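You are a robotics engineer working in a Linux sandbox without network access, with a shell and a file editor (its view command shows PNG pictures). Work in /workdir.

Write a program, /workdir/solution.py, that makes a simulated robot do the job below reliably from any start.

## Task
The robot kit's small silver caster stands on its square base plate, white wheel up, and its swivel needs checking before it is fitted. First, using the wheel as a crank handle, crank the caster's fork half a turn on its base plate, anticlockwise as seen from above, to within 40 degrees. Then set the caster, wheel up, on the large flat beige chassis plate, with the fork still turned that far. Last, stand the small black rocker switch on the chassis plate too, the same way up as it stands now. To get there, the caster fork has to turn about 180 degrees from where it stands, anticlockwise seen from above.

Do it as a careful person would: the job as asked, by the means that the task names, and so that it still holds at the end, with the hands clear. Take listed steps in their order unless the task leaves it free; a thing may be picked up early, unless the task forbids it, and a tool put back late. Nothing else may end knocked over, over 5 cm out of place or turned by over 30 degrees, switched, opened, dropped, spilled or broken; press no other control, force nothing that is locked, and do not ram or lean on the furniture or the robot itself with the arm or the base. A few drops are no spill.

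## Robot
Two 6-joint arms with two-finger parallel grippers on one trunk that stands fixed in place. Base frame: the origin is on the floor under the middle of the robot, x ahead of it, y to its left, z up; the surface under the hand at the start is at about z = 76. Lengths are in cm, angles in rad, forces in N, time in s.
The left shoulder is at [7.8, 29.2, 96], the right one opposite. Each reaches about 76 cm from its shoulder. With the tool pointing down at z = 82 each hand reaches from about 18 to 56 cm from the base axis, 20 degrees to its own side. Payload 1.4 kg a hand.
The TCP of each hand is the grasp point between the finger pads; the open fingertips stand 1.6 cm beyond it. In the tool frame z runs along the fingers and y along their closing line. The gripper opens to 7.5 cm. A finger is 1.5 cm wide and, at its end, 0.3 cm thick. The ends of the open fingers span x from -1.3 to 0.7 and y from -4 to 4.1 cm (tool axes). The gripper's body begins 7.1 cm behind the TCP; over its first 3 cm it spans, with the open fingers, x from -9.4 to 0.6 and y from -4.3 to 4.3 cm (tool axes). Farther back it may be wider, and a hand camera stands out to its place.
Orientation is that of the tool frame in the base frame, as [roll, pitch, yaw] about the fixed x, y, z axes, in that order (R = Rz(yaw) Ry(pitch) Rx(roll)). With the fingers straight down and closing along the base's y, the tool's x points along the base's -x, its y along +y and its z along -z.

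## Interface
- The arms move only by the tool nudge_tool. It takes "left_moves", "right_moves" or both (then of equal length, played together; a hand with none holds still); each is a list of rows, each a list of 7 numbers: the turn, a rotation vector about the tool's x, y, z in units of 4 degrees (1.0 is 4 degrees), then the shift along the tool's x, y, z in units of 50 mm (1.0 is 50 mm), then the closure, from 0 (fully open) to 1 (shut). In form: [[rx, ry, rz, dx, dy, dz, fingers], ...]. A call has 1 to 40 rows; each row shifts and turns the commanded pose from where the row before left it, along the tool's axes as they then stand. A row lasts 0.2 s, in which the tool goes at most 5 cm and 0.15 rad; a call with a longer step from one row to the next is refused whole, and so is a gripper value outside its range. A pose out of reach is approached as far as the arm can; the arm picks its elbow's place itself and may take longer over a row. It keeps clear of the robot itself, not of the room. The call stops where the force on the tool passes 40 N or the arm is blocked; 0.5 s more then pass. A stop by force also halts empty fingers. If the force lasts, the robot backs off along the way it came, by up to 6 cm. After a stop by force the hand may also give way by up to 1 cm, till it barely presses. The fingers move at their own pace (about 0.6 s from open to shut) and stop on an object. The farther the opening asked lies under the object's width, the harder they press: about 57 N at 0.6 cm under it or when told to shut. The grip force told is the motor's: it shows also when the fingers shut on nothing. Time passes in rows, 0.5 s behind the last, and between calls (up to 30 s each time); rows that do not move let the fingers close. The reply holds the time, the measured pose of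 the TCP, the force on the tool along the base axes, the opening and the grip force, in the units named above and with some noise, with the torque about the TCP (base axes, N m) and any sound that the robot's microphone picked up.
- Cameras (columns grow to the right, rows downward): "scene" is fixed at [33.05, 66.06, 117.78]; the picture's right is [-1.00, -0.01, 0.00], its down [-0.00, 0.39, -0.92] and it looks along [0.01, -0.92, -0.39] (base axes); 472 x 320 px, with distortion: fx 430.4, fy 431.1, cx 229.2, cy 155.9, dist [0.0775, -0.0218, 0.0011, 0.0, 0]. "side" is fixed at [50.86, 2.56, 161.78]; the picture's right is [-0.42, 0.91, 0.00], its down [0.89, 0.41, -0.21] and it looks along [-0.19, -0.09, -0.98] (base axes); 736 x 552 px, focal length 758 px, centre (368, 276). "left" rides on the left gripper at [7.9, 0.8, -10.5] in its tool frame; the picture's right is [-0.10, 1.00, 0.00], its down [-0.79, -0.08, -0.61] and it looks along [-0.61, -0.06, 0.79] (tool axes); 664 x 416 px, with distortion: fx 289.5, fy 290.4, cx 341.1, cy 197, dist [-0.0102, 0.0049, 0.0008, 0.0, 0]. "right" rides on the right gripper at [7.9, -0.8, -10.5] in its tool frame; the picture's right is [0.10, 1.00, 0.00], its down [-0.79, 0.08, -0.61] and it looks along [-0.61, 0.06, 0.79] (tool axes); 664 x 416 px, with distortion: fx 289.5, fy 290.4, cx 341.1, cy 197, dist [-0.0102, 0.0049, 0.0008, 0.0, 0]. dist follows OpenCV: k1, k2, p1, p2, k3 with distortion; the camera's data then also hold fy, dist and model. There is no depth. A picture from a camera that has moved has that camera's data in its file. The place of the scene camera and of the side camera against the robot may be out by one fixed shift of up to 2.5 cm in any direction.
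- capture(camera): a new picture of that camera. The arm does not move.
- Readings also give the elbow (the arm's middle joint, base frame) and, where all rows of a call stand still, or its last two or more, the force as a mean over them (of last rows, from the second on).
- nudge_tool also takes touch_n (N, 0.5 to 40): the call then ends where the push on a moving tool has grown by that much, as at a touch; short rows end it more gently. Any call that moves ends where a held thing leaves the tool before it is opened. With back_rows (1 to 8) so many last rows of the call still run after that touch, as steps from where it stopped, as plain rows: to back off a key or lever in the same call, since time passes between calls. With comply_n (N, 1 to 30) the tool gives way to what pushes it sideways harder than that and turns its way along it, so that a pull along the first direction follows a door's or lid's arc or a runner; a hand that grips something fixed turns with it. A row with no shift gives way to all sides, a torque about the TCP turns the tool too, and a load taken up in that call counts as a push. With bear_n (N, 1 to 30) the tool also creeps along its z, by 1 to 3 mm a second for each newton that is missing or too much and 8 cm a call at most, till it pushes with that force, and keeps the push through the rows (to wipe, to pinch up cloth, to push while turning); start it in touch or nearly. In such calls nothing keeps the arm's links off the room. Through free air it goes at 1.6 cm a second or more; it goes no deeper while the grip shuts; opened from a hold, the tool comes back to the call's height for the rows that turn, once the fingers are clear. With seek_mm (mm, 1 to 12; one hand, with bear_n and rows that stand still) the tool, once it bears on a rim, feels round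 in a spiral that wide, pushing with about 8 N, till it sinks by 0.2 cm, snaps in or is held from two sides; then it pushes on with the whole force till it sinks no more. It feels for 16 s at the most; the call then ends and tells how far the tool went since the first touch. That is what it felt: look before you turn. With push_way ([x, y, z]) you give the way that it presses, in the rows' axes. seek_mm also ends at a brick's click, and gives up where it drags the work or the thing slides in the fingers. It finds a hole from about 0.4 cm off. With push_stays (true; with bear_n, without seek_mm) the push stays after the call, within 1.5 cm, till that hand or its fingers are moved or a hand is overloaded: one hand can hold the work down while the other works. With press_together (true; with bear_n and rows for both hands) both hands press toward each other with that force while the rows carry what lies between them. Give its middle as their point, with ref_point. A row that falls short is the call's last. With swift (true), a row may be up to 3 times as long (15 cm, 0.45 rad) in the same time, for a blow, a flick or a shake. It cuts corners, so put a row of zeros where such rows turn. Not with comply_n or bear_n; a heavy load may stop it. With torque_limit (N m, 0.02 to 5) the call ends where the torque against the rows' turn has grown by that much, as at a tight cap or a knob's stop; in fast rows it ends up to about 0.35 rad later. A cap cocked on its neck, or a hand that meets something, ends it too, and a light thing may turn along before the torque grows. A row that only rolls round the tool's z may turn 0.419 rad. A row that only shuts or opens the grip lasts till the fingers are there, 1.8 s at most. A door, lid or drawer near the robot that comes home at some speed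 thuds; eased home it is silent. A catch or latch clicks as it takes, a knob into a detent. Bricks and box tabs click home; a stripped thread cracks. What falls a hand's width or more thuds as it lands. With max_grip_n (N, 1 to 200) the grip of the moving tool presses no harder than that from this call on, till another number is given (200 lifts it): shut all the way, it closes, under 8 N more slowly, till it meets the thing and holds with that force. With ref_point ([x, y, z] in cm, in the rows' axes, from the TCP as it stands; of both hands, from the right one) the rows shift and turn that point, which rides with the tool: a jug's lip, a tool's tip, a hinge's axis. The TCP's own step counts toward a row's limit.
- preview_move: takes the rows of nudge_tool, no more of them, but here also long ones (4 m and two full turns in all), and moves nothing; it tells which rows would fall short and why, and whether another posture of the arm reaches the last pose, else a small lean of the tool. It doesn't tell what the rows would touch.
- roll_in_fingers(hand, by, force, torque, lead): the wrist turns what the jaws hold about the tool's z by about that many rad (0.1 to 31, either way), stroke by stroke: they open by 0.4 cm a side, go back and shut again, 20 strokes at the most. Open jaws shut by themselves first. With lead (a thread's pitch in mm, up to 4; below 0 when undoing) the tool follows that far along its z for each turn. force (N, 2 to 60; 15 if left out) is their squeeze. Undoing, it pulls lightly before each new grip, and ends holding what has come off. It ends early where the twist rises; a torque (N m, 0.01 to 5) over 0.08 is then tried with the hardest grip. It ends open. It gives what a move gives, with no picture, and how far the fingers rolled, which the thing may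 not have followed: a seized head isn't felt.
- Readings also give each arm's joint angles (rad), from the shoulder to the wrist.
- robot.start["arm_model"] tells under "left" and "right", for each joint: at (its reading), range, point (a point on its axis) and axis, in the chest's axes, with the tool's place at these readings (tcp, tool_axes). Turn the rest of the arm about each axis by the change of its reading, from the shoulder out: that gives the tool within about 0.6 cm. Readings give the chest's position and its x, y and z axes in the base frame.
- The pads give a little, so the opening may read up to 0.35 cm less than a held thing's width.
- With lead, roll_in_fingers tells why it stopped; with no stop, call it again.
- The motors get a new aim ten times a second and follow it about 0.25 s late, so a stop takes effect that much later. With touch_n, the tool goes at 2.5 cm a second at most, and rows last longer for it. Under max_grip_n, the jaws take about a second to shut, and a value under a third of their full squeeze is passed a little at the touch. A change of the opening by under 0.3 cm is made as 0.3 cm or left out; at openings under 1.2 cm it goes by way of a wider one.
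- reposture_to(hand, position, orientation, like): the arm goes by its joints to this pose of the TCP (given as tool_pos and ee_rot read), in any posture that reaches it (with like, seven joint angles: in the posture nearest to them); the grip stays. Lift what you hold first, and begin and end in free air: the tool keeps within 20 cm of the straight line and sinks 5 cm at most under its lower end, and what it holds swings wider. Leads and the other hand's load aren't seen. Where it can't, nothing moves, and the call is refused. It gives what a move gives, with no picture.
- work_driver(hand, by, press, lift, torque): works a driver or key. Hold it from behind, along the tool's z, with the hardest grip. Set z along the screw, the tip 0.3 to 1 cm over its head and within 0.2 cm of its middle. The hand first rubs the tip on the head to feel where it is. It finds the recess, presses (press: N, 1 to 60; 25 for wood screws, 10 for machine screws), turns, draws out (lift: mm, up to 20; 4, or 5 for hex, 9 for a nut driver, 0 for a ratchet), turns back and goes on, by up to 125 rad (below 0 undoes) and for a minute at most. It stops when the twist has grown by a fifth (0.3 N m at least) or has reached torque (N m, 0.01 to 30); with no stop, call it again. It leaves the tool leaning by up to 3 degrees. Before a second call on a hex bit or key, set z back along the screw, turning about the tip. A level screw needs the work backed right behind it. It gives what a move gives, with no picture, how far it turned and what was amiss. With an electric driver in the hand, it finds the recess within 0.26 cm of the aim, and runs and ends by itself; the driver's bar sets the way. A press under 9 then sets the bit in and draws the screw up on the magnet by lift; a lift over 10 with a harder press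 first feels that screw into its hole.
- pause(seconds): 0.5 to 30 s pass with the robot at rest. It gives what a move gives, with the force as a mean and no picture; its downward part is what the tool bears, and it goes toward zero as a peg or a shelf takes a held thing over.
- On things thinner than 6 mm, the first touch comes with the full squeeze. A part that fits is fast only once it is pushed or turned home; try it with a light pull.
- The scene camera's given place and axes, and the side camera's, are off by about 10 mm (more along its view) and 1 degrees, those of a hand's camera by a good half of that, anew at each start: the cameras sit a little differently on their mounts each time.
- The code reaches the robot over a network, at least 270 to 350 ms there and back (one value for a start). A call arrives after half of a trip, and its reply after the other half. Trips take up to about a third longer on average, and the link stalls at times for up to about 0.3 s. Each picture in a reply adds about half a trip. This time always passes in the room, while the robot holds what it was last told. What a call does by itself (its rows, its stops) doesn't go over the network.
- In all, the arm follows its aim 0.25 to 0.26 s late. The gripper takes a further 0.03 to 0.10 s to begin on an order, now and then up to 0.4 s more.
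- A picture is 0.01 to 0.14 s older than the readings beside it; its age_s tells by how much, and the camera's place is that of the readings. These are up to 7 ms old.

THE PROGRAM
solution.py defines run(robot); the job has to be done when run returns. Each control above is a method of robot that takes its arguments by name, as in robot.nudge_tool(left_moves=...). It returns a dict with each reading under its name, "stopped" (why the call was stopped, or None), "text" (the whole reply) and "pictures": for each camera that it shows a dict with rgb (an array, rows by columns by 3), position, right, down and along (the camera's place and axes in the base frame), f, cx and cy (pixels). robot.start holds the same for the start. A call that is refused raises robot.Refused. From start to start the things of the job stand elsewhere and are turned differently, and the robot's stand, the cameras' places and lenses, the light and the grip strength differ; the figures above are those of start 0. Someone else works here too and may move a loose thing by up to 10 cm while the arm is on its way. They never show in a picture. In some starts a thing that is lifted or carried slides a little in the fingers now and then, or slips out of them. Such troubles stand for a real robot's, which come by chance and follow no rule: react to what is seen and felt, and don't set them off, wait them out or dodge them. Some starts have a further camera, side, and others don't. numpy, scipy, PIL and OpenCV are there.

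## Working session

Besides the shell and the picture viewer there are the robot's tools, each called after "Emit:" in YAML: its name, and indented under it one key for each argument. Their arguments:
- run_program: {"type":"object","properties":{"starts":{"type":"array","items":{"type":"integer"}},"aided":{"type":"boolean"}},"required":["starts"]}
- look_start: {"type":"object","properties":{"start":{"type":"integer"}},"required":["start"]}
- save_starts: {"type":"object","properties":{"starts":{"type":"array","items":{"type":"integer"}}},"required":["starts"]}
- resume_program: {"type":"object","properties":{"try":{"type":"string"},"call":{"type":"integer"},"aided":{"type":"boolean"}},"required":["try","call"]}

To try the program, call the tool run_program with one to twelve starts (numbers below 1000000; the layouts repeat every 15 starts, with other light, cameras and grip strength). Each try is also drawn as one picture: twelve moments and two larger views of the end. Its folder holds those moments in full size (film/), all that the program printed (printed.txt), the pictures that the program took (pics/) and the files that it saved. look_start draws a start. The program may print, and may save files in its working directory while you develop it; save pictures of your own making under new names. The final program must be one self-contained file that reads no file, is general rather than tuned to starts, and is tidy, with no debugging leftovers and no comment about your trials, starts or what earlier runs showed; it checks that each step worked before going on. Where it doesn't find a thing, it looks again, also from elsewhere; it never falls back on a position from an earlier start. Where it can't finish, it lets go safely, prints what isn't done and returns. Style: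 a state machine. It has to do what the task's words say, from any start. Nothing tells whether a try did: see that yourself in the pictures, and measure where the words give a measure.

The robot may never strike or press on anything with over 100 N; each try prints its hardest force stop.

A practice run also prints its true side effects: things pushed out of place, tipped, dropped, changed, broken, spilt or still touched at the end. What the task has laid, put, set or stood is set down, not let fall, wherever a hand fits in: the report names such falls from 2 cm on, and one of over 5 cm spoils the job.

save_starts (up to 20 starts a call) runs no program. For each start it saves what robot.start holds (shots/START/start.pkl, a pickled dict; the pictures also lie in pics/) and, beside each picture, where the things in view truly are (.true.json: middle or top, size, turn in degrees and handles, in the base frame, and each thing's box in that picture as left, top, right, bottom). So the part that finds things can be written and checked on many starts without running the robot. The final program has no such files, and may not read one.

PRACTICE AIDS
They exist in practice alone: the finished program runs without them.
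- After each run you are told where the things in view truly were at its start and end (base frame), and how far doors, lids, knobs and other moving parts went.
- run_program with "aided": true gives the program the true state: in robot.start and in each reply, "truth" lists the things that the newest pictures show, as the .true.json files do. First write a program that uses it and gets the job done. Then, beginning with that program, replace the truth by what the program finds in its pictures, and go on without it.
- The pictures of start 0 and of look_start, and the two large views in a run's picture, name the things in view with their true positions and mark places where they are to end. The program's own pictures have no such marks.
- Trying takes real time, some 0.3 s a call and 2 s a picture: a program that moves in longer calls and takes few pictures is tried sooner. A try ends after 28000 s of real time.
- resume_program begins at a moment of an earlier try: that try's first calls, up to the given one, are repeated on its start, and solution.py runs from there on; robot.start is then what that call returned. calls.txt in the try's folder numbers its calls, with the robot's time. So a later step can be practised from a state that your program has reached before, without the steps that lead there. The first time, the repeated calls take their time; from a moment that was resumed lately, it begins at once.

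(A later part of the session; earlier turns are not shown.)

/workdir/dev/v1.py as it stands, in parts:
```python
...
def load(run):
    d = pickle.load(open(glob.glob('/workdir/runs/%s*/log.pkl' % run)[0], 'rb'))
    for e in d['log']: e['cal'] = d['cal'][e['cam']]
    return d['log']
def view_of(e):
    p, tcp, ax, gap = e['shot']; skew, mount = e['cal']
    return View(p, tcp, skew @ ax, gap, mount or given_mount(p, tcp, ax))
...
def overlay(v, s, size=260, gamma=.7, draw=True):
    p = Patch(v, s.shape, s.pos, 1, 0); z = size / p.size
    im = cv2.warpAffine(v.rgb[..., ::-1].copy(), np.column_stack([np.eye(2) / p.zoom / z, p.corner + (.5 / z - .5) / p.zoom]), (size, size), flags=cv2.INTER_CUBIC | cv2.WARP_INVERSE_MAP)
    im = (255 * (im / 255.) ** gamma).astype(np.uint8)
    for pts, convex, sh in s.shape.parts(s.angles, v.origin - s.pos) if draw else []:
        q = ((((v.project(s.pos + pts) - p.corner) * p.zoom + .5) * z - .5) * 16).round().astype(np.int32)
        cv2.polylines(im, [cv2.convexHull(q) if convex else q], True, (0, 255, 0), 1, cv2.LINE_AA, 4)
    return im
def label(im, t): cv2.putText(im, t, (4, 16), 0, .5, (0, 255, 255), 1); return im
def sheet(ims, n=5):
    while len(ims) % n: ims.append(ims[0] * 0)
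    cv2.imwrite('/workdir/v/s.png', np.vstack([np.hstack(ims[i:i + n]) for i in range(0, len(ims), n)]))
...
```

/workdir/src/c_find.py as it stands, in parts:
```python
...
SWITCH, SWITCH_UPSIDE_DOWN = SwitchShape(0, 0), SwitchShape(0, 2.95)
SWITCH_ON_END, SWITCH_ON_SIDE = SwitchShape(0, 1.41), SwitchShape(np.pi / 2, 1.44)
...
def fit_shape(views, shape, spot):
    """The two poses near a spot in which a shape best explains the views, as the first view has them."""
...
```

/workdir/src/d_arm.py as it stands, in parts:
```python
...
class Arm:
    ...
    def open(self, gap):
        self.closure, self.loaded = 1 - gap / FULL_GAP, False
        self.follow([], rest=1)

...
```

Emit:
run_program:
  starts: [63,64,65,66]
  aided: true

```text
start 63: the program ran to its end; ended at 1229 s after 798 calls; force stops 0; side effects: none; picture: runs/015_start63/film.png
truly, at the start (base frame, cm): caster fork middle [50.5, -9.0, 76.7], turned to -0.0 degrees (shut 0.0, open 360.0); caster middle [50.4, -8.9, 76.1], turned -125.0 degrees; chassis plate middle [47.0, -19.6, 76.1], turned -1.0 degrees; rocker switch middle [52.6, -3.2, 76.7], turned 15.0 degrees; caster wheel middle [51.3, -10.1, 78.0], turned to 0.0 degrees (shut 0.0, open 360.0); rocker middle [52.6, -3.2, 77.5], turned to 11.0 degrees (shut 11.0, open -11.0); wire offcut middle [68.8, -13.2, 77.5], turned -104.0 degrees; test key middle [70.6, 5.6, 78.3], slid to -0.0 (shut 0.0, open 0.3); wire offcut middle [70.0, -13.5, 77.5], turned -92.0 degrees; steel parts dish middle [70.0, -13.5, 78.1], turned -90.0 degrees; wire offcut middle [71.2, -13.8, 77.5], turned -80.0 degrees; cell tester middle [72.5, 8.2, 77.6], turned -90.0 degrees; soldering tile middle [71.5, -31.5, 76.3], turned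 -88.0 degrees; battery clip middle [69.0, 26.2, 76.3], turned -95.0 degrees; pliers middle [51.8, -56.8, 76.8], turned -20.0 degrees; cross screwdriver middle [75.0, -0.5, 77.5], turned -4.0 degrees
truly, at the end (base frame, cm): caster fork middle [42.5, -17.8, 77.0], turned to 183.7 degrees (shut 0.0, open 360.0); caster middle [42.6, -17.9, 76.4], turned -115.0 degrees; chassis plate middle [47.0, -18.8, 76.1], turned 0.0 degrees; rocker switch middle [52.9, -19.0, 77.0], turned 50.0 degrees; caster wheel middle [41.4, -17.0, 78.3], turned to 477.0 degrees (shut 0.0, open 360.0); pliers middle [51.8, -56.8, 76.8], turned -20.0 degrees; rocker middle [52.9, -19.0, 77.8], turned to 11.0 degrees (shut 11.0, open -11.0); sponge middle [46.0, -71.0, 77.6]; battery lead middle [68.6, 29.8, 76.2]; AA battery middle [70.3, 41.2, 76.7], turned 0.0 degrees; AA battery middle [70.3, 42.6, 76.7], turned 0.0 degrees; AA battery middle [70.3, 44.1, 76.7], turned 0.0 degrees; 9 volt battery middle [70.7, 37.3, 76.8], turned -90.0 degrees; AA battery middle [70.3, 45.5, 76.7], turned 0.0 degrees; red lead middle [69.7, 50.8, 77.1]; battery clip middle [69.0, 26.2, 76.3], turned -95.0 degrees
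truly, parts that move: caster fork turns from 0 (shut) to 360 (open) degrees: -0 at the start, -0 to 229.5 on the way, 183.7 at the end; caster wheel turns from 0 (shut) to 360 (open) degrees: 0 at the start, 0 to 481.7 on the way, 477 at the end; rocker turns from 11 (shut) to -11 (open) degrees: 11 at the start, 10.9 to 11 on the way, 11 at the end; test key slides from 0 (shut) to 3 (open) mm: -0 at the start, -0 to -0 on the way, -0 at the end; ribbon end turns from 0 (shut) to 75 (open) degrees: -0 at the start, -0 to -0 on the way, -0 at the end; ribbon end turns from 0 (shut) to 75 (open) degrees: -0 at the start, -0 to -0 on the way, -0 at the end; ribbon span turns from 0 (shut) to 75 (open) degrees: -0.8 at the start, -0.8 to -0.8 on the way, -0.8 at the end; ribbon span turns from 0 (shut) to 75 (open) degrees: -0.7 at the start, -0.7 to -0.7 on the way, -0.7 at the end
SURVEY CRANK 0 (r10) MAKE_ROOM (r20) CRANK 57 (r0) CRANK 105 (r5) CRANK 136 (r5) CASTER (r0) SWITCH (r20) DROP SB: dropped on purpose; ? ? ? RAISE_SWITCH (r10U) ? RAISE_SWITCH (r-37U) SB: the right hand does not get to its place; ? RAISE_SWITCH (r-37U) SB: the right hand does not get to its place; ? RAISE_SWITCH (r-37U) SB: the right arm stopped in row 1 (right hand): the held thing left t; while getting clear: the right arm stopped in row 1 (right hand): the held ; ? RAISE_SWITCH (r-37U) RAISE_SWITCH (r5E) RAISE_SWITCH (r0E) RAISE_SWITCH (r0E) RAISE_SWITCH (r-37E) SWITCH (r10) DROP SB: dropped on purpose; RAISE_SWITCH (r-37S) SWITCH (r15) CHECK CRANK 229 (r0) CHECK Done: the fork is turned by 185 degrees; both parts stand on the plate. cpu 99

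start 64: the program ran to its end; ended at 711 s after 454 calls; force stops 0; side effects: none; picture: runs/015_start64/film.png
truly, at the start (base frame, cm): caster fork middle [42.2, 5.9, 76.7], turned to -0.0 degrees (shut 0.0, open 360.0); caster middle [42.3, 6.0, 76.1], turned 171.0 degrees; chassis plate middle [44.6, -20.4, 76.1], turned 105.0 degrees; rocker switch middle [48.1, 0.5, 76.7], turned 136.0 degrees; caster wheel middle [41.6, 4.6, 78.0], turned to 0.0 degrees (shut 0.0, open 360.0); rocker middle [48.1, 0.5, 77.5], turned to 11.0 degrees (shut 11.0, open -11.0); wire offcut middle [65.0, -13.5, 77.5], turned -92.0 degrees; steel parts dish middle [65.0, -13.5, 78.1], turned -90.0 degrees; wire offcut middle [66.2, -13.8, 77.5], turned -80.0 degrees; red lead middle [64.7, 50.8, 77.1]; AA battery middle [65.3, 44.1, 76.7], turned 0.0 degrees; AA battery middle [65.3, 45.5, 76.7], turned 0.0 degrees; AA battery middle [65.3, 42.6, 76.7], turned 0.0 degrees; AA battery middle [65.3, 41.2, 76.7], turned 0.0 degrees; battery holder middle [65.3, 51.3, 76.7], turned -90.0 degrees; 9 volt battery middle [65.7, 37.3, 76.8], turned -90.0 degrees
truly, at the end (base frame, cm): caster fork middle [45.1, -21.9, 77.0], turned to 170.8 degrees (shut 0.0, open 360.0); caster middle [45.0, -22.0, 76.4], turned 173.0 degrees; chassis plate middle [44.1, -19.8, 76.1], turned 106.0 degrees; rocker switch middle [42.4, -14.3, 77.0], turned 48.0 degrees; caster wheel middle [45.9, -20.8, 78.3], turned to 90.2 degrees (shut 0.0, open 360.0); pliers middle [46.8, -56.8, 76.8], turned -20.0 degrees; rocker middle [42.4, -14.3, 77.8], turned to 11.0 degrees (shut 11.0, open -11.0); sponge middle [41.0, -71.0, 77.6]; AA battery middle [65.3, 41.2, 76.7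], turned 0.0 degrees; AA battery middle [65.3, 42.6, 76.7], turned 0.0 degrees; battery lead middle [63.6, 29.8, 76.2]; AA battery middle [65.3, 44.1, 76.7], turned 0.0 degrees; 9 volt battery middle [65.7, 37.3, 76.8], turned -90.0 degrees; AA battery middle [65.3, 45.5, 76.7], turned 0.0 degrees; red lead middle [64.7, 50.8, 77.1]; solder reel middle [67.2, -42.6, 77.3], turned -90.0 degrees
truly, parts that move: caster fork turns from 0 (shut) to 360 (open) degrees: -0 at the start, -0 to 177.6 on the way, 170.8 at the end; caster wheel turns from 0 (shut) to 360 (open) degrees: 0 at the start, 0 to 91.2 on the way, 90.2 at the end; rocker turns from 11 (shut) to -11 (open) degrees: 11 at the start, 11 to 11 on the way, 11 at the end; sprung contact slides from 0 (shut) to 3 (open) mm: 0 at the start, 0 to 0 on the way, 0 at the end; ribbon end turns from 0 (shut) to 75 (open) degrees: -0 at the start, -0 to -0 on the way, -0 at the end; test key slides from 0 (shut) to 3 (open) mm: -0 at the start, -0 to -0 on the way, -0 at the end; ribbon end turns from 0 (shut) to 75 (open) degrees: -0 at the start, -0 to -0 on the way, -0 at the end; ribbon span turns from 0 (shut) to 75 (open) degrees: -0.8 at the start, -0.8 to -0.8 on the way, -0.8 at the end
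SURVEY CRANK 0 (l5) CRANK 61 (l0) CRANK 118 (l5) CASTER (r20) SWITCH (r5) SB: the switch needs another grip; SWITCH (r15) DROP SB: dropped on purpose; ? RAISE_SWITCH (r0S) ? RAISE_SWITCH (r-37S) SWITCH (r0) DROP SB: dropped on purpose; ? RAISE_SWITCH (r0S) RAISE_SWITCH (r-37S) SWITCH (r0) CHECK Done: the fork is turned by 172 degrees; both parts stand on the plate. cpu 64

start 65: the program ran to its end; ended at 984 s after 476 calls; force stops 0; side effects: none; picture: runs/015_start65/film.png
truly, at the start (base frame, cm): caster fork middle [54.9, -0.8, 76.7], turned to -0.0 degrees (shut 0.0, open 360.0); caster middle [54.8, -0.8, 76.1], turned -75.0 degrees; chassis plate middle [46.2, -18.7, 76.1], turned 157.0 degrees; rocker switch middle [38.8, 10.4, 76.7], turned 19.0 degrees; rocker middle [38.8, 10.4, 77.5], turned to 11.0 degrees (shut 11.0, open -11.0); caster wheel middle [56.3, -0.9, 78.0], turned to 0.0 degrees (shut 0.0, open 360.0); sprung contact middle [70.0, 11.2, 78.9], slid to 0.0 (shut 0.0, open 0.3); test key middle [70.6, 5.6, 78.3], slid to -0.0 (shut 0.0, open 0.3); cell tester middle [72.5, 8.2, 77.6], turned -90.0 degrees; battery lead middle [68.6, 29.8, 76.2]; ribbon end middle [72.7, 22.2, 76.3], turned to -0.0 degrees (shut 0.0, open 75.0); ribbon end middle [72.8, 23.7, 76.3], turned to -0.0 degrees (shut 0.0, open 75.0); cross screwdriver middle [75.0, -0.5, 77.5], turned -4.0 degrees; wire offcut middle [68.8, -13.2, 77.5], turned -104.0 degrees; barrel plug middle [71.4, 32.5, 76.4], turned -89.0 degrees; ribbon span middle [75.6, 22.7, 76.4], turned to -0.8 degrees (shut 0.0, open 75.0)
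truly, at the end (base frame, cm): caster fork middle [48.4, -19.6, 77.0], turned to 180.5 degrees (shut 0.0, open 360.0); caster middle [48.5, -19.6, 76.4], turned -90.0 degrees; chassis plate middle [46.3, -18.7, 76.1], turned 157.0 degrees; rocker switch middle [41.0, -16.4, 77.0], turned 167.0 degrees; rocker middle [41.0, -16.4, 77.8], turned to 11.0 degrees (shut 11.0, open -11.0); caster wheel middle [47.1, -19.2, 78.3], turned to 175.0 degrees (shut 0.0, open 360.0); pliers middle [51.8, -56.8, 76.8], turned -20.0 degrees; sponge middle [46.0, -71.0, 77.6]; AA battery middle [70.3, 41.2, 76.7], turned 0.0 degrees; battery lead middle [68.6, 29.8, 76.2]; battery clip middle [69.0, 26.2, 76.3], turned -95.0 degrees; solder reel middle [72.2, -42.6, 77.3], turned -90.0 degrees; battery holder middle [70.3, 51.3, 76.7], turned -90.0 degrees; soldering tile middle [71.5, -31.5, 76.3], turned -88.0 degrees
truly, parts that move: caster fork turns from 0 (shut) to 360 (open) degrees: -0 at the start, -0.6 to 181.1 on the way, 180.5 at the end; rocker turns from 11 (shut) to -11 (open) degrees: 11 at the start, 11 to 11 on the way, 11 at the end; caster wheel turns from 0 (shut) to 360 (open) degrees: 0 at the start, -1.2 to 175 on the way, 175 at the end; sprung contact slides from 0 (shut) to 3 (open) mm: 0 at the start, 0 to 0 on the way, 0 at the end; test key slides from 0 (shut) to 3 (open) mm: -0 at the start, -0 to -0 on the way, -0 at the end; ribbon end turns from 0 (shut) to 75 (open) degrees: -0 at the start, -0 to -0 on the way, -0 at the end; ribbon end turns from 0 (shut) to 75 (open) degrees: -0 at the start, -0 to -0 on the way, -0 at the end; ribbon span turns from 0 (shut) to 75 (open) degrees: -0.8 at the start, -0.8 to -0.8 on the way, -0.8 at the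 end
SURVEY MAKE_ROOM (r30) SB: the right arm has lost what it held; CRANK 11 (r5) CRANK 66 (r5) CRANK 119 (r5) SB: the right arm has lost what it held; CRANK 114 (r5) CRANK 143 (r5) CASTER (r10) SWITCH (r15) DROP SB: dropped on purpose; ? RAISE_SWITCH (r-37S) SB: the switch has been moved; ? ? ? RAISE_SWITCH (r-37S) SB: the switch has been moved; ? ? ? RAISE_SWITCH (r-37S) SB: the switch has been moved; ? ? ? RAISE_SWITCH (r-37S) SB: the switch has been moved; ? ? ? RAISE_SWITCH (r-37S) SB: the switch has been moved; ? ? ? RAISE_SWITCH (r-37S) SB: the switch has been moved; ? ? ? RAISE_SWITCH (r5S) RAISE_SWITCH (l-37S) SWITCH (r5) DROP SB: dropped on purpose; CHECK Done: the fork is turned by 179 degrees; both parts stand on the plate. cpu 236

start 66: the program ran to its end; ended at 399 s after 241 calls; force stops 1, the hardest at 40 N; side effects: rocker switch was let fall 3 cm into its place; picture: runs/015_start66/film.png
truly, at the start (base frame, cm): caster fork middle [46.6, 11.2, 76.7], turned to -0.0 degrees (shut 0.0, open 360.0); caster middle [46.6, 11.1, 76.1], turned 35.0 degrees; chassis plate middle [47.3, -11.9, 76.1], turned 83.0 degrees; rocker switch middle [47.1, 5.7, 76.7], turned -70.0 degrees; caster wheel middle [46.1, 12.5, 78.0], turned to 0.0 degrees (shut 0.0, open 360.0); rocker middle [47.1, 5.7, 77.5], turned to 11.0 degrees (shut 11.0, open -11.0); sprung contact middle [65.0, 16.2, 78.9], slid to 0.0 (shut 0.0, open 0.3); test key middle [65.6, 10.6, 78.3], slid to -0.0 (shut 0.0, open 0.3); wire offcut middle [63.8, -8.2, 77.5], turned -104.0 degrees; cell tester middle [67.5, 13.2, 77.6], turned -90.0 degrees; wire offcut middle [65.0, -8.5, 77.5], turned -92.0 degrees; battery clip middle [64.0, 31.2, 76.3],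 turned -95.0 degrees; steel parts dish middle [65.0, -8.5, 78.1], turned -90.0 degrees; battery lead middle [63.6, 34.8, 76.2]; ribbon end middle [67.7, 27.2, 76.3], turned to -0.0 degrees (shut 0.0, open 75.0); ribbon end middle [67.8, 28.7, 76.3], turned to -0.0 degrees (shut 0.0, open 75.0)
truly, at the end (base frame, cm): caster fork middle [47.0, -13.3, 77.0], turned to 180.9 degrees (shut 0.0, open 360.0); caster middle [47.0, -13.1, 76.4], turned 16.0 degrees; chassis plate middle [47.3, -11.9, 76.1], turned 83.0 degrees; rocker switch middle [47.7, -5.9, 77.0], turned -55.0 degrees; pliers middle [46.8, -51.8, 76.8], turned -20.0 degrees; sponge middle [41.0, -66.0, 77.6]; caster wheel middle [47.0, -14.6, 78.4], turned to -28.5 degrees (shut 0.0, open 360.0); battery lead middle [63.6, 34.8, 76.2]; battery clip middle [64.0, 31.2, 76.3], turned -95.0 degrees; 9 volt battery middle [65.7, 42.3, 76.8], turned -90.0 degrees; AA battery middle [65.3, 46.2, 76.7], turned 0.0 degrees; AA battery middle [65.3, 47.6, 76.7], turned 0.0 degrees; AA battery middle [65.3, 49.1, 76.7], turned 0.0 degrees; solder reel middle [67.2, -37.6, 77.3], turned -90.0 degrees; kitchen scale tare button middle [50.4, -70.5, 77.9], slid to -0.0 (shut 0.0, open 0.2); barrel plug middle [66.4, 37.5, 76.4], turned -89.0 degrees
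truly, parts that move: caster fork turns from 0 (shut) to 360 (open) degrees: -0 at the start, -4 to 180.9 on the way, 180.9 at the end; caster wheel turns from 0 (shut) to 360 (open) degrees: 0 at the start, -45.5 to 44.5 on the way, -28.5 at the end; rocker turns from 11 (shut) to -11 (open) degrees: 11 at the start, 11 to 11 on the way, 11 at the end; sprung contact slides from 0 (shut) to 3 (open) mm: 0 at the start, 0 to 0 on the way, 0 at the end; test key slides from 0 (shut) to 3 (open) mm: -0 at the start, -0 to -0 on the way, -0 at the end; ribbon end turns from 0 (shut) to 75 (open) degrees: -0 at the start, -0 to -0 on the way, -0 at the end; ribbon end turns from 0 (shut) to 75 (open) degrees: -0 at the start, -0 to -0 on the way, -0 at the end; ribbon span turns from 0 (shut) to 75 (open) degrees: -0.8 at the start, -0.8 to -0.8 on the way, -0.8 at the end
SURVEY MAKE_ROOM (l5) CRANK -4 (l0) CRANK 56 (l0) CRANK 124 (l0) SB: the left arm stopped in row 1 (left hand): the force on the tool p; while getting clear: the left arm stopped in row 2 (left hand): the held th; CRANK 127 (l0) CASTER (r15) SWITCH (l25) DROP SB: dropped on purpose; CHECK Done: the fork is turned by 185 degrees; both parts stand on the plate. cpu 34
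```

```bash
cd /workdir; grep -A130 "dropped on purpose" runs/015_start63/log.txt | grep -v "plain\|INSPECT" | sed -E 's/\| true  c\[([^]]*)\] y-?[0-9]+ t[0-9]+/|/' | cut -c1-150 | head -100
```

```text
[240]   setback: dropped on purpose
[247]    look 32 r z85.6 switchU [ 52.67 -16.53  76.08] [-113.] sc 0.99 mg 0.08 | r[52.3, -16.3, 77.2] y66 t169 f177
[249]    look 33 r z85.8 switchU [ 52.84 -15.9   76.05] [-114.] sc 0.98 mg 0.04 | r[52.3, -16.3, 77.2] y66 t169 f177
[251]    look 34 r z85.9 switchU [ 52.06 -16.32  76.4 ] [-114.] sc 0.92 mg 0.15 | r[52.3, -16.3, 77.2] y66 t169 f177
[253]    look 35 r z85.7 switchU [ 52.18 -15.93  76.25] [-114.] sc 0.94 mg 0.12 | r[52.3, -16.3, 77.2] y66 t169 f177
[253]    plate 35 (array([ 47., -19.]), 0) [0.63 0.91] | true ([47.0, -19.6], -1.0)
[253] RAISE_SWITCH
[253]    grasp right switchU turn 180 askew 0 lean 10 width 1.0
[257]    look 36 r z82.8 switchU [ 52.68 -16.05  76.27] [-114.] sc 1.08 mg 0.25 | r[52.3, -16.3, 77.2] y66 t169 f177
[260]    look 37 r z80.4 switchU [ 52.72 -15.96  76.07] [-114.] sc 1.01 mg 0.26 | r[52.3, -16.3, 77.2] y66 t169 f177
[269]    lowered [ 52.97 -15.94  78.06] expected 77.75 | r[52.4, -16.3, 77.2] y66 t169 f177
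[271]    gripped [ 53.13 -15.87  78.07] 0.95 | r[52.7, -16.5, 77.2] y65 t169 f177
[295]    lowered [ 46.29 -10.04  77.77] expected 77.98 | r[45.9, -10.8, 76.9] y96 t169 f177
[302]    look 38 r z82.3 switchE [ 46.46 -10.46  75.88] [-83.] sc 1.22 mg 0.05 | r[45.9, -10.8, 76.9] y95 t169 f177
[304]    look 39 r z85.8 switchU [ 46.34 -10.93  75.89] [-84.] sc 1.19 mg 0.14 | r[45.9, -10.8, 76.9] y95 t169 f177
[304] RAISE_SWITCH
[304]    grasp right switchU turn 0 askew 0 lean -37 width 1.0
[308]    look 40 r z82.4 switchU [ 45.78 -10.14  75.99] [-86.] sc 1.20 mg 0.16 | r[45.9, -10.8, 76.9] y95 t169 f177
[312]    look 41 r z80.1 switchU [ 45.72 -10.14  75.99] [-86.] sc 1.15 mg 0.10 | r[45.9, -10.8, 76.9] y95 t169 f177
[327]   setback: the right hand does not get to its place
[330]    look 42 r z83.6 switchU [ 45.83 -10.38  76.16] [-86.] sc 1.23 mg 0.06 | r[45.9, -10.8, 76.9] y95 t169 f174
[332]    look 43 r z85.8 switchU [ 45.87 -10.73  76.02] [-85.] sc 1.22 mg 0.15 | r[45.9, -10.8, 76.9] y95 t169 f174
[332] RAISE_SWITCH
[332]    grasp right switchU turn 0 askew 0 lean -37 width 1.0
[336]    look 44 r z82.5 switchU [ 45.77 -10.26  75.98] [-85.] sc 1.21 mg 0.14 | r[45.9, -10.8, 76.9] y95 t169 f174
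[339]    look 45 r z80.0 switchU [ 45.68 -10.2   76.02] [-85.] sc 1.17 mg 0.14 | r[45.9, -10.8, 76.9] y95 t169 f174
[354]   setback: the right hand does not get to its place
[357]    look 46 r z83.5 switchU [ 45.75 -10.37  76.1 ] [-86.] sc 1.24 mg 0.07 | r[45.9, -10.8, 76.9] y95 t169 f180
[359]    look 47 r z85.9 switchU [ 45.85 -10.82  76.12] [-85.] sc 1.23 mg 0.17 | r[45.9, -10.8, 76.9] y95 t169 f180
[359] RAISE_SWITCH
[359]    grasp right switchU turn 0 askew 0 lean -37 width 1.0
[363]    look 48 r z82.8 switchU [ 45.78 -10.15  76.14] [-85.] sc 1.22 mg 0.16 | r[45.9, -10.8, 76.9] y95 t169 f180
[366]    look 49 r z80.0 switchU [ 45.71 -10.18  75.98] [-86.] sc 1.16 mg 0.15 | r[45.9, -10.8, 76.9] y95 t169 f180
[387]    lowered [ 45.86 -11.11  79.23] expected 77.62 | r[45.9, -10.8, 76.9] y95 t169 f181
[388]   setback: the right arm stopped in row 1 (right hand): the held thing left the tool; the commanded pose is now the measured one
[389]   while getting clear: the right arm stopped in row 1 (right hand): the held thing left the tool; the commanded pose is now the measured one
[397]    look 50 r z82.8 switchU [ 45.74 -10.36  76.15] [-87.] sc 1.19 mg 0.10 | r[45.8, -10.8, 76.9] y93 t169 f215
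[399]    look 51 r z86.0 switchU [ 45.74 -10.75  76.26] [-88.] sc 1.21 mg 0.16 | r[45.8, -10.8, 76.9] y93 t169 f215
[399] RAISE_SWITCH
[399]    grasp right switchU turn 0 askew 0 lean -37 width 1.0
[403]    look 52 r z82.6 switchU [ 45.7  -10.11  75.98] [-87.] sc 1.21 mg 0.15 | r[45.8, -10.8, 76.9] y93 t169 f215
[406]    look 53 r z80.1 switchU [ 45.56 -10.14  75.98] [-88.] sc 1.19 mg 0.16 | r[45.8, -10.8, 76.9] y93 t169 f215
[417]    lowered [ 45.58 -10.95  77.46] expected 77.62 | r[45.8, -10.8, 76.9] y93 t169 f213
[419]    gripped [ 45.76 -10.87  77.44] 0.97 | r[46.1, -10.8, 76.9] y93 t169 f213
[440]    lowered [45.6  -9.31 77.85] expected 78.19 | r[46.2, -9.9, 76.8] y5 t88 f214
[449]    look 54 r z85.9 switchE [46.18 -9.8  75.94] [-41.] sc 1.21 mg 0.26 | r[46.1, -9.8, 76.7] y-42 t81 f214
[449] RAISE_SWITCH
[449]    grasp right switchE turn 0 askew 0 lean 5 width 1.05
[453]    look 55 r z82.5 switchE [45.88 -9.6  76.73] [-42.] sc 1.21 mg 0.43 | r[46.1, -9.8, 76.7] y-42 t81 f214
[458]    look 56 r z80.9 switchE [ 46.38 -10.05  75.49] [-41.] sc 1.12 mg 0.40 | r[46.1, -9.8, 76.7] y-42 t81 f214
[460]    look 57 r z79.7 switchE [ 46.38 -10.07  75.55] [-41.] sc 1.13 mg 0.43 | r[46.1, -9.8, 76.7] y-42 t81 f214
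[480]    lowered [ 46.89 -10.06  77.67] expected 77.20 | r[46.1, -9.8, 76.7] y-42 t81 f214
[482]    gripped [ 46.75 -10.1   77.65] 0.97 | r[46.2, -9.6, 76.7] y-41 t81 f214
[500]    lowered [ 44.31 -10.11  77.6 ] expected 77.95 | r[44.3, -9.6, 76.7] y-68 t81 f214
[507]    look 58 r z82.0 switchE [44.03 -9.13 76.51] [-72.] sc 1.28 mg 0.32 | r[44.3, -9.6, 76.7] y-73 t81 f214
[507] RAISE_SWITCH
[507]    grasp right switchE turn 180 askew 0 lean 0 width 1.05
[511]    look 59 r z83.0 switchE [44.84 -9.15 75.98] [-72.] sc 1.19 mg 0.47 | r[44.3, -9.6, 76.7] y-73 t81 f214
[516]    look 60 r z80.0 switchE [44.9  -9.54 76.19] [-72.] sc 1.23 mg 0.49 | r[44.3, -9.6, 76.7] y-73 t81 f214
[526]    lowered [ 44.98 -10.01  77.74] expected 77.79 | r[44.3, -9.6, 76.7] y-73 t81 f214
[528]    gripped [45.02 -9.95 77.74] 0.95 | r[44.3, -9.6, 76.7] y-68 t81 f214
[545]    lowered [ 44.44 -10.12  77.75] expected 77.90 | r[43.8, -9.9, 76.7] y-68 t81 f214
[551]    look 61 r z82.4 switchE [44.13 -9.59 76.  ] [-73.] sc 1.23 mg 0.17 | r[43.7, -10.0, 76.7] y-74 t81 f214
[551] RAISE_SWITCH
[551]    grasp right switchE turn 180 askew 0 lean 0 width 1.05
[554]    look 62 r z82.6 switchE [44.17 -9.61 76.1 ] [-73.] sc 1.23 mg 0.45 | r[43.7, -10.0, 76.7] y-74 t81 f214
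[558]    look 63 r z80.0 switchE [44.23 -9.7  76.12] [-73.] sc 1.22 mg 0.53 | r[43.7, -10.0, 76.7] y-74 t81 f214
[567]    lowered [ 44.36 -10.05  77.75] expected 77.72 | r[43.7, -10.0, 76.7] y-74 t81 f214
[569]    gripped [ 44.31 -10.09  77.75] 0.97 | r[43.7, -10.0, 76.7] y-74 t81 f214
[585]    lowered [ 44.32 -10.39  77.75] expected 77.90 | r[43.7, -10.3, 76.7] y-72 t82 f214
[591]    look 64 r z82.3 switchE [ 44.23 -10.08  76.03] [-75.] sc 1.22 mg 0.19 | r[43.7, -10.3, 76.7] y-74 t81 f214
[591] RAISE_SWITCH
[591]    grasp right switchE turn 0 askew 0 lean -37 width 1.05
[595]    look 65 r z82.5 switchE [43.45 -9.67 75.69] [-75.] sc 1.15 mg 0.46 | r[43.7, -10.3, 76.7] y-74 t81 f214
[598]    look 66 r z79.7 switchE [43.39 -9.79 75.41] [-74.] sc 1.04 mg 0.46 | r[43.7, -10.3, 76.7] y-74 t81 f214
[609]    lowered [ 44.02 -10.61  77.49] expected 77.06 | r[43.7, -10.3, 76.7] y-74 t81 f227
[611]    gripped [ 44.21 -10.54  77.49] 0.95 | r[44.4, -9.7, 76.7] y-76 t81 f227
[630]    lowered [43.49 -9.53 78.36] expected 78.40 | r[44.2, -9.9, 76.7] y-28 t5 f227
[638]    look 67 r z85.8 switch [44.05 -9.79 76.26] [-27.] sc 1.21 mg 0.16 | r[44.3, -9.9, 76.7] y-28 t0 f227
[638] CARRY_SWITCH
[638]    grasp right switch turn 0 askew 0 lean 10 width 1.05
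[642]    look 68 r z82.9 switch [44.24 -9.72 76.08] [-28.] sc 1.26 mg 0.68 | r[44.3, -9.9, 76.7] y-28 t0 f227
[647]    look 69 r z80.4 switch [44.36 -9.97 75.91] [-29.] sc 1.21 mg 0.60 | r[44.3, -9.9, 76.7] y-28 t0 f227
[652]    gripped [ 44.1  -10.15  77.91] 1.0 | r[44.2, -10.0, 76.7] y-29 t8 f227
[663]    plate 70 (array([ 47.  , -18.75]), 0) [0.42 0.49] | true ([46.9, -18.8], 0.0)
[664]   setback: dropped on purpose
[671]    look 71 r z85.6 switchS [ 55.78 -13.09  75.78] [-101.] sc 1.04 mg 0.18 | r[55.7, -13.1, 76.5] y-13 t77 f227
[671]    plate 71 (array([ 47. , -18.5]), 0) [0.43 0.51] | true ([46.9, -18.8], 0.0)
[671] RAISE_SWITCH
[671]    grasp right switchS turn 0 askew 0 lean -37 width 1.5
[675]    look 72 r z82.3 switchS [ 55.7  -12.45  75.76] [-100.] sc 1.07 mg 0.29 | r[55.7, -13.1, 76.5] y-13 t77 f227
[679]    look 73 r z79.7 switchS [ 55.57 -12.54  75.9 ] [-101.] sc 0.94 mg 0.32 | r[55.7, -13.1, 76.5] y-13 t77 f227
[689]    lowered [ 55.46 -13.6   77.57] expected 77.55 | r[55.7, -13.1, 76.5] y-13 t77 f227
[691]    gripped [ 55.58 -13.58  77.56] 1.48 | r[56.1, -13.0, 76.5] y-13 t79 f226
[717]    lowered [45.47 -9.16 78.44] expected 78.63 | r[46.4, -9.9, 76.7] y51 t6 f227
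[725]    look 74 r z85.7 switch [46.39 -9.9  76.13] [-131.] sc 1.23 mg 0.25 | r[46.5, -9.9, 76.7] y51 t0 f227
[725] CARRY_SWITCH
[725]    grasp right switch turn 180 askew 0 lean 15 width 1.05
[729]    look 75 r z83.2 switch [46.91 -9.65 75.96] [-129.] sc 1.30 mg 0.66 | r[46.5, -9.9, 76.7] y51 t0 f227
[732]    look 76 r z80.5 switch [46.89 -9.58 75.92] [-129.] sc 1.29 mg 0.72 | r[46.5, -9.9, 76.7] y51 t0 f227
```

```bash
cd /workdir; grep -A130 "dropped on purpose" runs/015_start65/log.txt | grep -v "plain\|INSPECT\|plate" | sed -E 's/\| true  c\[([^]]*)\] y-?[0-9]+ t[0-9]+/|/' | cut -c1-150 | head -24; grep -B12 -A3 "lost what" runs/015_start65/log.txt | sed -E 's/r\[[^]]*\] y-?[0-9]+ t[0-9]+//' | cut -c1-150 | grep -v "plain\|INSPECT"
```

```text
[267]   setback: dropped on purpose
[274]    look 35 r z85.6 switchS [ 40.97 -14.84  75.99] [106.] sc 0.85 mg 0.04 | r[40.5, -15.6, 76.8] y16 t82 f180
[276]    look 36 r z86.0 switchS [ 40.57 -15.25  76.08] [107.] sc 0.94 mg 0.11 | r[40.5, -15.6, 76.8] y16 t82 f180
[276] RAISE_SWITCH
[276]    grasp right switchS turn 0 askew 0 lean -37 width 1.5
[280]    look 37 r z82.6 switchS [ 40.38 -14.69  76.37] [286.] sc 0.62 mg 0.05 | r[40.5, -15.6, 76.8] y16 t82 f180
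[280]   setback: the switch has been moved
[281]    look 38 r z82.6 switch [ 40.36 -15.19  74.31] [198.] sc 0.84 mg 0.12 | r[40.5, -15.6, 76.8] y16 t82 f180
[283]    look 39 r z85.8 switch [ 40.79 -14.66  74.9 ] [185.] sc 0.86 mg 0.10 | r[40.5, -15.6, 76.8] y16 t82 f180
[285]    look 40 r z85.7 switchS [ 40.77 -15.21  75.72] [105.] sc 0.83 mg 0.07 | r[40.5, -15.6, 76.8] y16 t82 f180
[287]    look 41 r z85.9 switchS [ 40.62 -15.14  76.33] [107.] sc 1.02 mg 0.13 | r[40.5, -15.6, 76.8] y16 t82 f180
[287] RAISE_SWITCH
[287]    grasp right switchS turn 0 askew 0 lean -37 width 1.5
[291]    look 42 r z82.9 switchS [ 40.3  -14.78  76.29] [-72.] sc 0.61 mg 0.01 | r[40.5, -15.6, 76.8] y16 t82 f180
[291]   setback: the switch has been moved
[292]    look 43 r z82.9 switch [ 40.38 -15.26  74.13] [17.] sc 0.84 mg 0.10 | r[40.5, -15.6, 76.8] y16 t82 f180
[294]    look 44 r z85.8 switchS [ 40.86 -14.71  75.4 ] [105.] sc 0.87 mg 0.16 | r[40.5, -15.6, 76.8] y16 t82 f180
[296]    look 45 r z85.9 switchS [ 40.81 -15.19  76.02] [106.] sc 0.84 mg 0.06 | r[40.5, -15.6, 76.8] y16 t82 f180
[298]    look 46 r z85.8 switchS [ 40.53 -15.28  76.13] [106.] sc 0.93 mg 0.12 | r[40.5, -15.6, 76.8] y16 t82 f180
[298] RAISE_SWITCH
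[298]    grasp right switchS turn 0 askew 0 lean -37 width 1.5
[302]    look 47 r z82.7 switchS [ 40.38 -14.86  75.84] [285.] sc 0.64 mg 0.05 | r[40.5, -15.6, 76.8] y16 t82 f180
[302]   setback: the switch has been moved
[303]    look 48 r z82.7 switch [ 40.4  -15.15  74.51] [198.] sc 0.83 mg 0.11 | r[40.5, -15.6, 76.8] y16 t82 f180
[0] SURVEY
[20]    plate 7 (array([ 46.5 , -18.25]), 158) [0.73 1.  ] | true ([46.2, -18.7], 157.0)
[20]    survey caster [54.67  0.05 76.63] [ -0. 105.] sc 1.15 mg 0.08 switch [38.92 11.5  76.1 ] [20.] sc 1.29 mg 1.29 (array([ 46.5 , -18.25]), 158) 
[22]    look 8 r z88.6 caster [54.89 -0.26 76.73] [ -0. 106.] sc 1.16 mg 0.18 | true  c[54.8, -0.8, 76.1] y-75 t0  f-0
[22] MAKE_ROOM
[22]    grasp right caster turn 0 askew 0 lean 30 width 1.9
[26]    look 9 r z84.5 caster [54.79 -0.27 76.65] [ -2. 105.] sc 1.15 mg 0.20 | true  c[54.8, -0.8, 76.1] y-75 t0  f-0
[29]    look 10 r z81.9 caster [54.82 -0.29 76.55] [ -2. 105.] sc 1.15 mg 0.20 | true  c[54.8, -0.8, 76.1] y-75 t0  f-0
[34]    gripped [56.18 -0.26 79.32] 1.83 | true  c[54.8, -0.7, 76.2] y-75 t1  f-1
[43]   setback: the right arm has lost what it held
[51]    look 11 r z85.7 caster [45.82 -3.06 76.44] [-8. 87.] sc 1.20 mg 0.23 | true  c[45.8, -3.6, 76.1] y-93 t0  f12
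--
[77]    grasp right caster turn -90 askew 0 lean 5 width 2.4
[81]    look 15 r z84.3 caster [45.84 -3.07 76.17] [46. 87.] sc 1.10 mg 0.14 | true  c[45.8, -3.6, 76.1] y-93 t0  f67
[86]    look 16 r z81.7 caster [45.67 -3.15 76.05] [46. 88.] sc 1.11 mg 0.14 | true  c[45.8, -3.6, 76.1] y-93 t0  f67
[94]    gripped [46.74 -1.91 79.38] 2.42 | true  c[45.8, -3.5, 76.1] y-93 t0  f65
[106]    look 17 r z82.9 caster [45.81 -2.76 76.26] [102.  88.] sc 1.17 mg 0.14 | true  c[45.9, -3.5, 76.1] y-93 t0  f121
[106] CRANK
[106]   the fork has turned 119 degrees
[106]    grasp right caster turn -90 askew 0 lean 5 width 2.4
[111]    look 18 r z84.0 caster [45.83 -2.79 76.28] [103.  88.] sc 1.17 mg 0.14 | true  c[45.9, -3.5, 76.1] y-93 t0  f121
[114]    look 19 r z81.8 caster [45.98 -2.87 76.31] [102.  89.] sc 1.16 mg 0.11 | true  c[45.9, -3.5, 76.1] y-93 t0  f121
[122]   setback: the right arm has lost what it held
[129]    look 20 r z86.3 caster [45.88 -2.73 76.28] [96. 88.] sc 1.13 mg 0.16 | true  c[45.9, -3.5, 76.1] y-93 t0  f115
```

```bash
cd /workdir; for s in 65 66; do grep -B7 -A3 "stopped in" runs/015_start$s/moves.txt | sed -E 's/r\[[^]]*\] y-?[0-9]+ t[0-9]+//; s/lead \[[^]]*\]//; s/rot \[[^]]*\]//' | cut -c1-210; done
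```

```text
36 67 r steer<carry pos [55.61 -0.54 79.38] err [-0.31 -0.21 -1.2 ]   F [-3.6 -1.5 -1.3] gap 1.83  c[54.2, -1.1, 76.2] y-77 t2  f2  
37 68 r steer<carry pos [55.68 -0.48 81.18] err [-0.24 -0.15 -0.07]   F [-7.9 -5.6 -2.2] gap 1.83  c[54.3, -1.0, 78.0] y-77 t2  f2  
38 69 r steer<convey pos [54.09 -1.27 81.  ] err [-0.   -0.41 -0.21]   F [11.5  7.7 -1.2] gap 1.83  c[52.7, -2.0, 77.8] y-77 t3  f2  
39 71 r steer<convey pos [52.21 -1.42 81.13] err [-0.05 -0.03 -0.04]   F [ 9.3  7.7 -2.3] gap 1.83  c[50.8, -2.1, 78.0] y-77 t3  f2  
40 72 r steer<convey pos [50.49 -1.9  81.19] err [0.06 0.02 0.05]   F [ 6.4  5.1 -2.6] gap 1.83  c[49.2, -2.6, 78.0] y-77 t3  f2  
41 73 r steer<convey pos [48.65 -2.56 81.22] err [ 0.05 -0.12  0.12]   F [ 7.1  3.7 -1.8] gap 1.83  c[47.3, -3.3, 78.1] y-77 t3  f2  
42 75 r steer<convey pos [46.98 -2.86 81.54] err [0.22 0.11 0.47]   F [ 3.4  2.2 -1.2] gap 1.11  c[45.8, -3.6, 76.1] y-93 t0  f13  
43 76 r steer<convey pos [46.96 -2.92 81.45] err [2.03 0.58 0.42]   F [-0.7 -0.6  0.5] gap 0.0  c[45.8, -3.6, 76.1] y-93 t0  f13 stopped in row 1 (right hand): the held thing left the tool; the commanded pose i
44 78 r get_clear<run pos [46.96 -2.92 81.46] err [0.   0.   0.01]   F [ 0.17  0.13 -0.08] gap 0.0  c[45.8, -3.6, 76.1] y-93 t0  f13  
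45 79 r steer<let_go pos [46.52 -3.05 81.58] err [ 0.02 -0.14 -0.67]   F [-0.1 -1.  -1.1] gap 0.0  c[45.8, -3.6, 76.1] y-93 t0  f12  
46 80 r steer<let_go pos [46.02 -2.88 82.84] err [-0.03  0.01 -0.21]   F [ 2.   1.8 -1.8] gap 0.0  c[45.8, -3.6, 76.1] y-93 t0  f12  
--
115 194 r steer<grasp pos [45.33 -1.34 81.52] err [0.01 0.07 0.43]   F [-3.1 -2.2  1.6] gap 4.61  c[45.9, -3.5, 76.1] y-93 t0  f121  
116 195 r steer<grasp pos [45.51 -1.2  80.61] err [0.06 0.22 0.31]   F [2.2 1.8 1.3] gap 4.61  c[45.9, -3.5, 76.1] y-93 t0  f121  
117 196 r steer<grasp pos [45.51 -1.36 79.12] err [-0.06  0.07 -0.39]   F [6.1 5.9 0. ] gap 4.61  c[45.9, -3.5, 76.1] y-93 t0  f121  
118 197 r steer<grasp pos [45.34 -1.48 79.05] err [-0.23 -0.05 -0.46]   F [-2.6 -1.7 -1.2] gap 4.61  c[45.9, -3.5, 76.1] y-93 t0  f121  
119 198 r steer<grasp pos [45.61 -1.59 79.64] err [ 0.04 -0.16  0.13]   F [-7.7 -4.4  0. ] gap 4.61  c[45.9, -3.5, 76.1] y-93 t0  f121  
120 199 r steer<grasp pos [45.6  -1.5  79.64] err [ 0.03 -0.07  0.13]   F [-5.  -3.6 -0.6] gap 4.61  c[45.9, -3.5, 76.1] y-93 t0  f121  
121 202 r grip<grasp pos [45.86 -1.37 80.57] err [0.29 0.06 1.06]   F [-4.35 -3.02  1.23] gap 1.88  c[45.9, -3.5, 76.2] y-93 t1  f120  
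122 203 r grip<grasp pos [45.91 -1.24 81.19] err [0.34 0.19 1.68]   F [-1.52 -0.57  3.99] gap 0.0  c[45.9, -3.5, 76.1] y-93 t0  f115 stopped in row 1 (right hand): the held thing left the tool; the commanded po
123 204 r get_clear<run pos [45.91 -1.24 81.18] err [ 0.    0.   -0.01]   F [2.5  1.81 0.9 ] gap 0.0  c[45.9, -3.5, 76.1] y-93 t0  f115  
124 206 r steer<let_go pos [45.74 -1.35 81.5 ] err [-0.09 -0.09 -0.49]   F [ 0.  -0.7 -1. ] gap 0.0  c[45.9, -3.5, 76.1] y-93 t0  f115  
125 207 r steer<let_go pos [45.62 -1.35 82.49] err [-0.12 -0.07 -0.3 ]   F [-2.6 -2.2 -1.4] gap 0.0  c[45.9, -3.5, 76.1] y-93 t0  f115  
109 192 l steer<grasp pos [37.74  8.43 83.99] err [-0.15  0.08 -0.29]   F [-2.1  1.1 -2.5] gap 4.62  c[38.7, 8.6, 76.1] y44 t0  f118  
111 195 l steer<grasp pos [38.07  8.2  83.92] err [ 0.16 -0.15  0.87]   F [-1.3  0.2 -1. ] gap 4.62  c[38.7, 8.6, 76.1] y44 t0  f118  
112 196 l steer<grasp pos [38.25  8.12 82.52] err [ 0.32 -0.23  0.7 ]   F [-1.5  0.3  1.9] gap 4.62  c[38.7, 8.6, 76.1] y44 t0  f118  
113 197 l steer<grasp pos [38.01  8.28 81.88] err [ 0.08 -0.07  0.06]   F [-0.4 -0.4  1.6] gap 4.62  c[38.7, 8.6, 76.1] y44 t0  f118  
115 200 l steer<grasp pos [37.91  8.35 81.02] err [-0.03  0.01 -0.  ]   F [-4.2  2.2  1.8] gap 4.62  c[38.7, 8.6, 76.1] y44 t0  f118  
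116 201 l steer<grasp pos [37.93  8.31 80.31] err [-0.03 -0.02  0.08]   F [-0.1  0.3  1.3] gap 4.62  c[38.7, 8.6, 76.1] y44 t0  f118  
117 202 l steer<grasp pos [38.03  8.25 79.46] err [ 0.06 -0.07  0.03]   F [-1.  -0.6  2.6] gap 4.62  c[38.7, 8.6, 76.1] y44 t0  f118  
118 204 l grip<grasp pos [37.93  8.43 79.37] err [-0.04  0.11 -0.06]   F [ 0.3  -0.57  1.11] gap 2.42  c[38.7, 8.6, 76.1] y44 t0  f123 stopped in row 1 (left hand): the force on the tool passed its limit at 40 
119 205 l get_clear<run pos [37.94  8.42 79.37] err [ 0.01 -0.01  0.  ]   F [ 0.32 -0.32  0.22] gap 2.42  c[38.7, 8.6, 76.1] y44 t0  f123  
120 206 l steer<let_go pos [37.81  8.53 79.51] err [-0.12  0.1  -0.66]   F [ 1.7 -1.5 -1.9] gap 2.42  c[38.6, 8.7, 76.1] y46 t0  f121  
121 209 l steer<let_go pos [37.96  8.4  81.2 ] err [ 0.04 -0.03  0.23]   F [ 2.  -2.   0.3] gap 0.0  c[38.6, 8.7, 76.1] y46 t0  f121 stopped in row 2 (left hand): the held thing left the tool; the commanded pos
122 210 l stay<get_clear pos [37.96  8.4  81.2 ] err [0. 0. 0.]   F [ 1.8 -0.9  0.6] gap 0.0  c[38.6, 8.7, 76.1] y46 t0  f121  
123 211 l get_clear<run pos [37.76  8.59 83.37] err [-0.2   0.19 -0.63]   F [ 1.6 -2.  -2.1] gap 0.0  c[38.6, 8.7, 76.1] y46 t0  f121  
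124 212 l open<inspect pos [37.75  8.51 83.46] err [-0.21  0.11 -0.54]   F [ 1.17 -0.88 -2.1 ] gap 4.49  c[38.6, 8.7, 76.1] y46 t0  f121  
```

```bash
cd /workdir; cat > dev/v9.py <<'E'
# v9.py RUN ids : raw crop + best overlay for switch looks
exec(open('/workdir/dev/v1.py').read())
L=load(sys.argv[1]); ims=[[],[]]
for i in map(int,sys.argv[2:]):
    e=L[i]; v=view_of(e); c=np.array(e['truth']['rocker switch']['centre'])
    fs=[f for sh in (SWITCH,SWITCH_ON_END,SWITCH_ON_SIDE,SWITCH_UPSIDE_DOWN) for f in fit_shape([v],sh,c)]; b=max(fs,key=lambda f:f.score)
    print(i,np.array([f.score for f in fs]),np.degrees([f.angles[0] for f in fs]).round())
    ims[0].append(label(overlay(v,b,230,draw=False),str(i))); ims[1].append(overlay(v,b,230))
sheet(sum(ims,[]),len(ims[0]))
E
python dev/v9.py 015_start65 35 36 37 39 41 42
```

```text
35 [0.81 0.51 0.78 0.67 0.84 0.55 0.65 0.57] [  8.  97. 106.  11. 105. 214.  19. 202.]
36 [0.82 0.61 0.53 0.47 0.94 0.65 0.83 0.54] [ 17. 114. 274.   3. 107. 290.  22. 295.]
37 [0.85 0.52 0.51 0.49 0.63 0.57 0.73 0.67] [ 18. 110. 300.   2. 286.  67. 199.  16.]
39 [0.87 0.63 0.64 0.63 0.67 0.61 0.76 0.53] [  5.  88.   8. 104. 207. 276.  17.  95.]
41 [0.88 0.6  0.65 0.6  1.01 0.71 0.85 0.83] [ 16. 112.   3. 218. 107. 287.  22. 192.]
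42 [0.81 0.53 0.49 0.4  0.58 0.58 0.62 0.49] [ 17. 127.   2. 289.  66. 285.  14. 177.]
```

View /workdir/v/s.png

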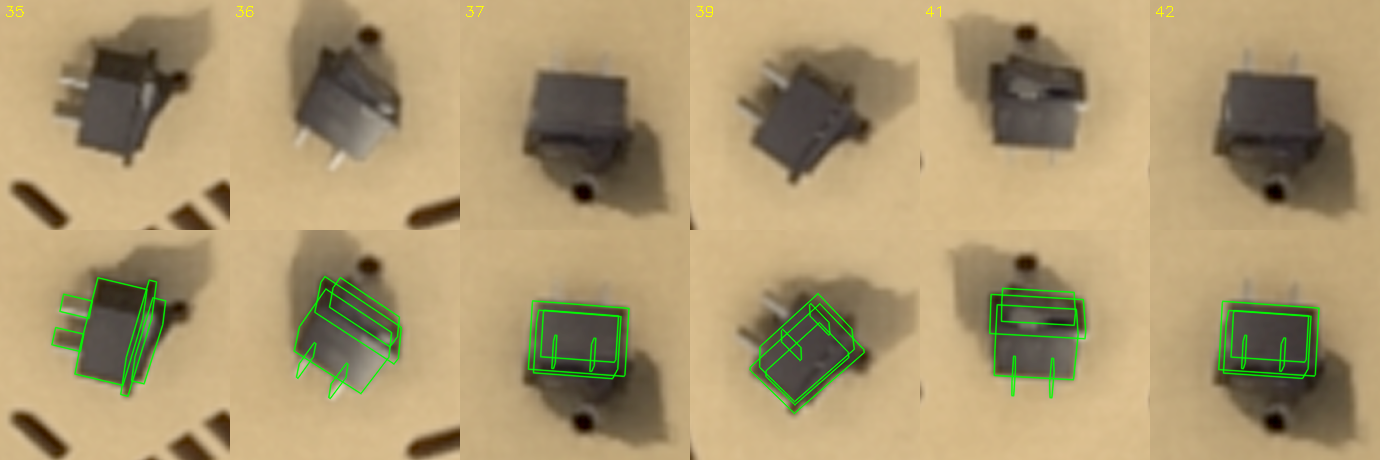

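```bash
cd /workdir; grep -B4 "force on the tool" runs/015_start66/log.txt | cut -c1-420; python - <<'E'
import glob,re,numpy as np
rows=[]
for f in sorted(glob.glob('runs/01[0-5]*/moves.txt')):
    L=open(f).read().split('\n')
    for i,l in enumerate(L):
        if 'grip<grasp' in l and 'grip<grasp' not in L[i-1]:
            g=lambda s,k:np.array(re.search(k+r' \[([^]]*)\]',s)[1].split(),float)
            gap=float(re.search(r'gap (\S+)',l)[1])
            m=[x for x in L[i+1:i+4] if 'press<' in x]
            if gap>2.1 or m:
                j=i-1
                rows.append((g(L[j],'pos')[2],g(l,'pos')[2]-g(L[j],'pos')[2],(g(m[-1],'pos')[2]-g(l,'pos')[2]) if m else np.nan))
r=np.array(rows); print(len(r)); print(np.nanpercentile(r,[0,5,25,50,75,95,100],axis=0).round(2))
E
```

```text
[107]   the fork has turned 124 degrees
[107]    grasp left caster turn 90 askew 0 lean 0 width 2.4
[110]    look 18 l z84.0 caster [38.63  9.67 76.22] [-118. -134.] sc 1.11 mg 0.13 | true  c[38.7, 8.6, 76.1] y44 t0 r[47.1, 5.7, 76.7] y-70 t0 f118
[114]    look 19 l z81.9 caster [38.69  9.63 76.23] [-118. -134.] sc 1.10 mg 0.14 | true  c[38.7, 8.6, 76.1] y44 t0 r[47.1, 5.7, 76.7] y-70 t0 f118
[118]   setback: the left arm stopped in row 1 (left hand): the force on the tool passed its limit at 40 N (the readings are from after the stop); the commanded pose is now the measured one
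29
[[ 7.911e+01 -3.900e-01 -8.600e-01]
 [ 7.919e+01 -3.400e-01 -7.800e-01]
 [ 7.924e+01 -2.400e-01 -6.000e-01]
 [ 7.933e+01 -1.600e-01 -4.700e-01]
 [ 7.942e+01 -9.000e-02 -2.000e-01]
 [ 7.952e+01  1.400e-01 -1.100e-01]
 [ 7.978e+01  3.400e-01 -4.000e-02]]
```

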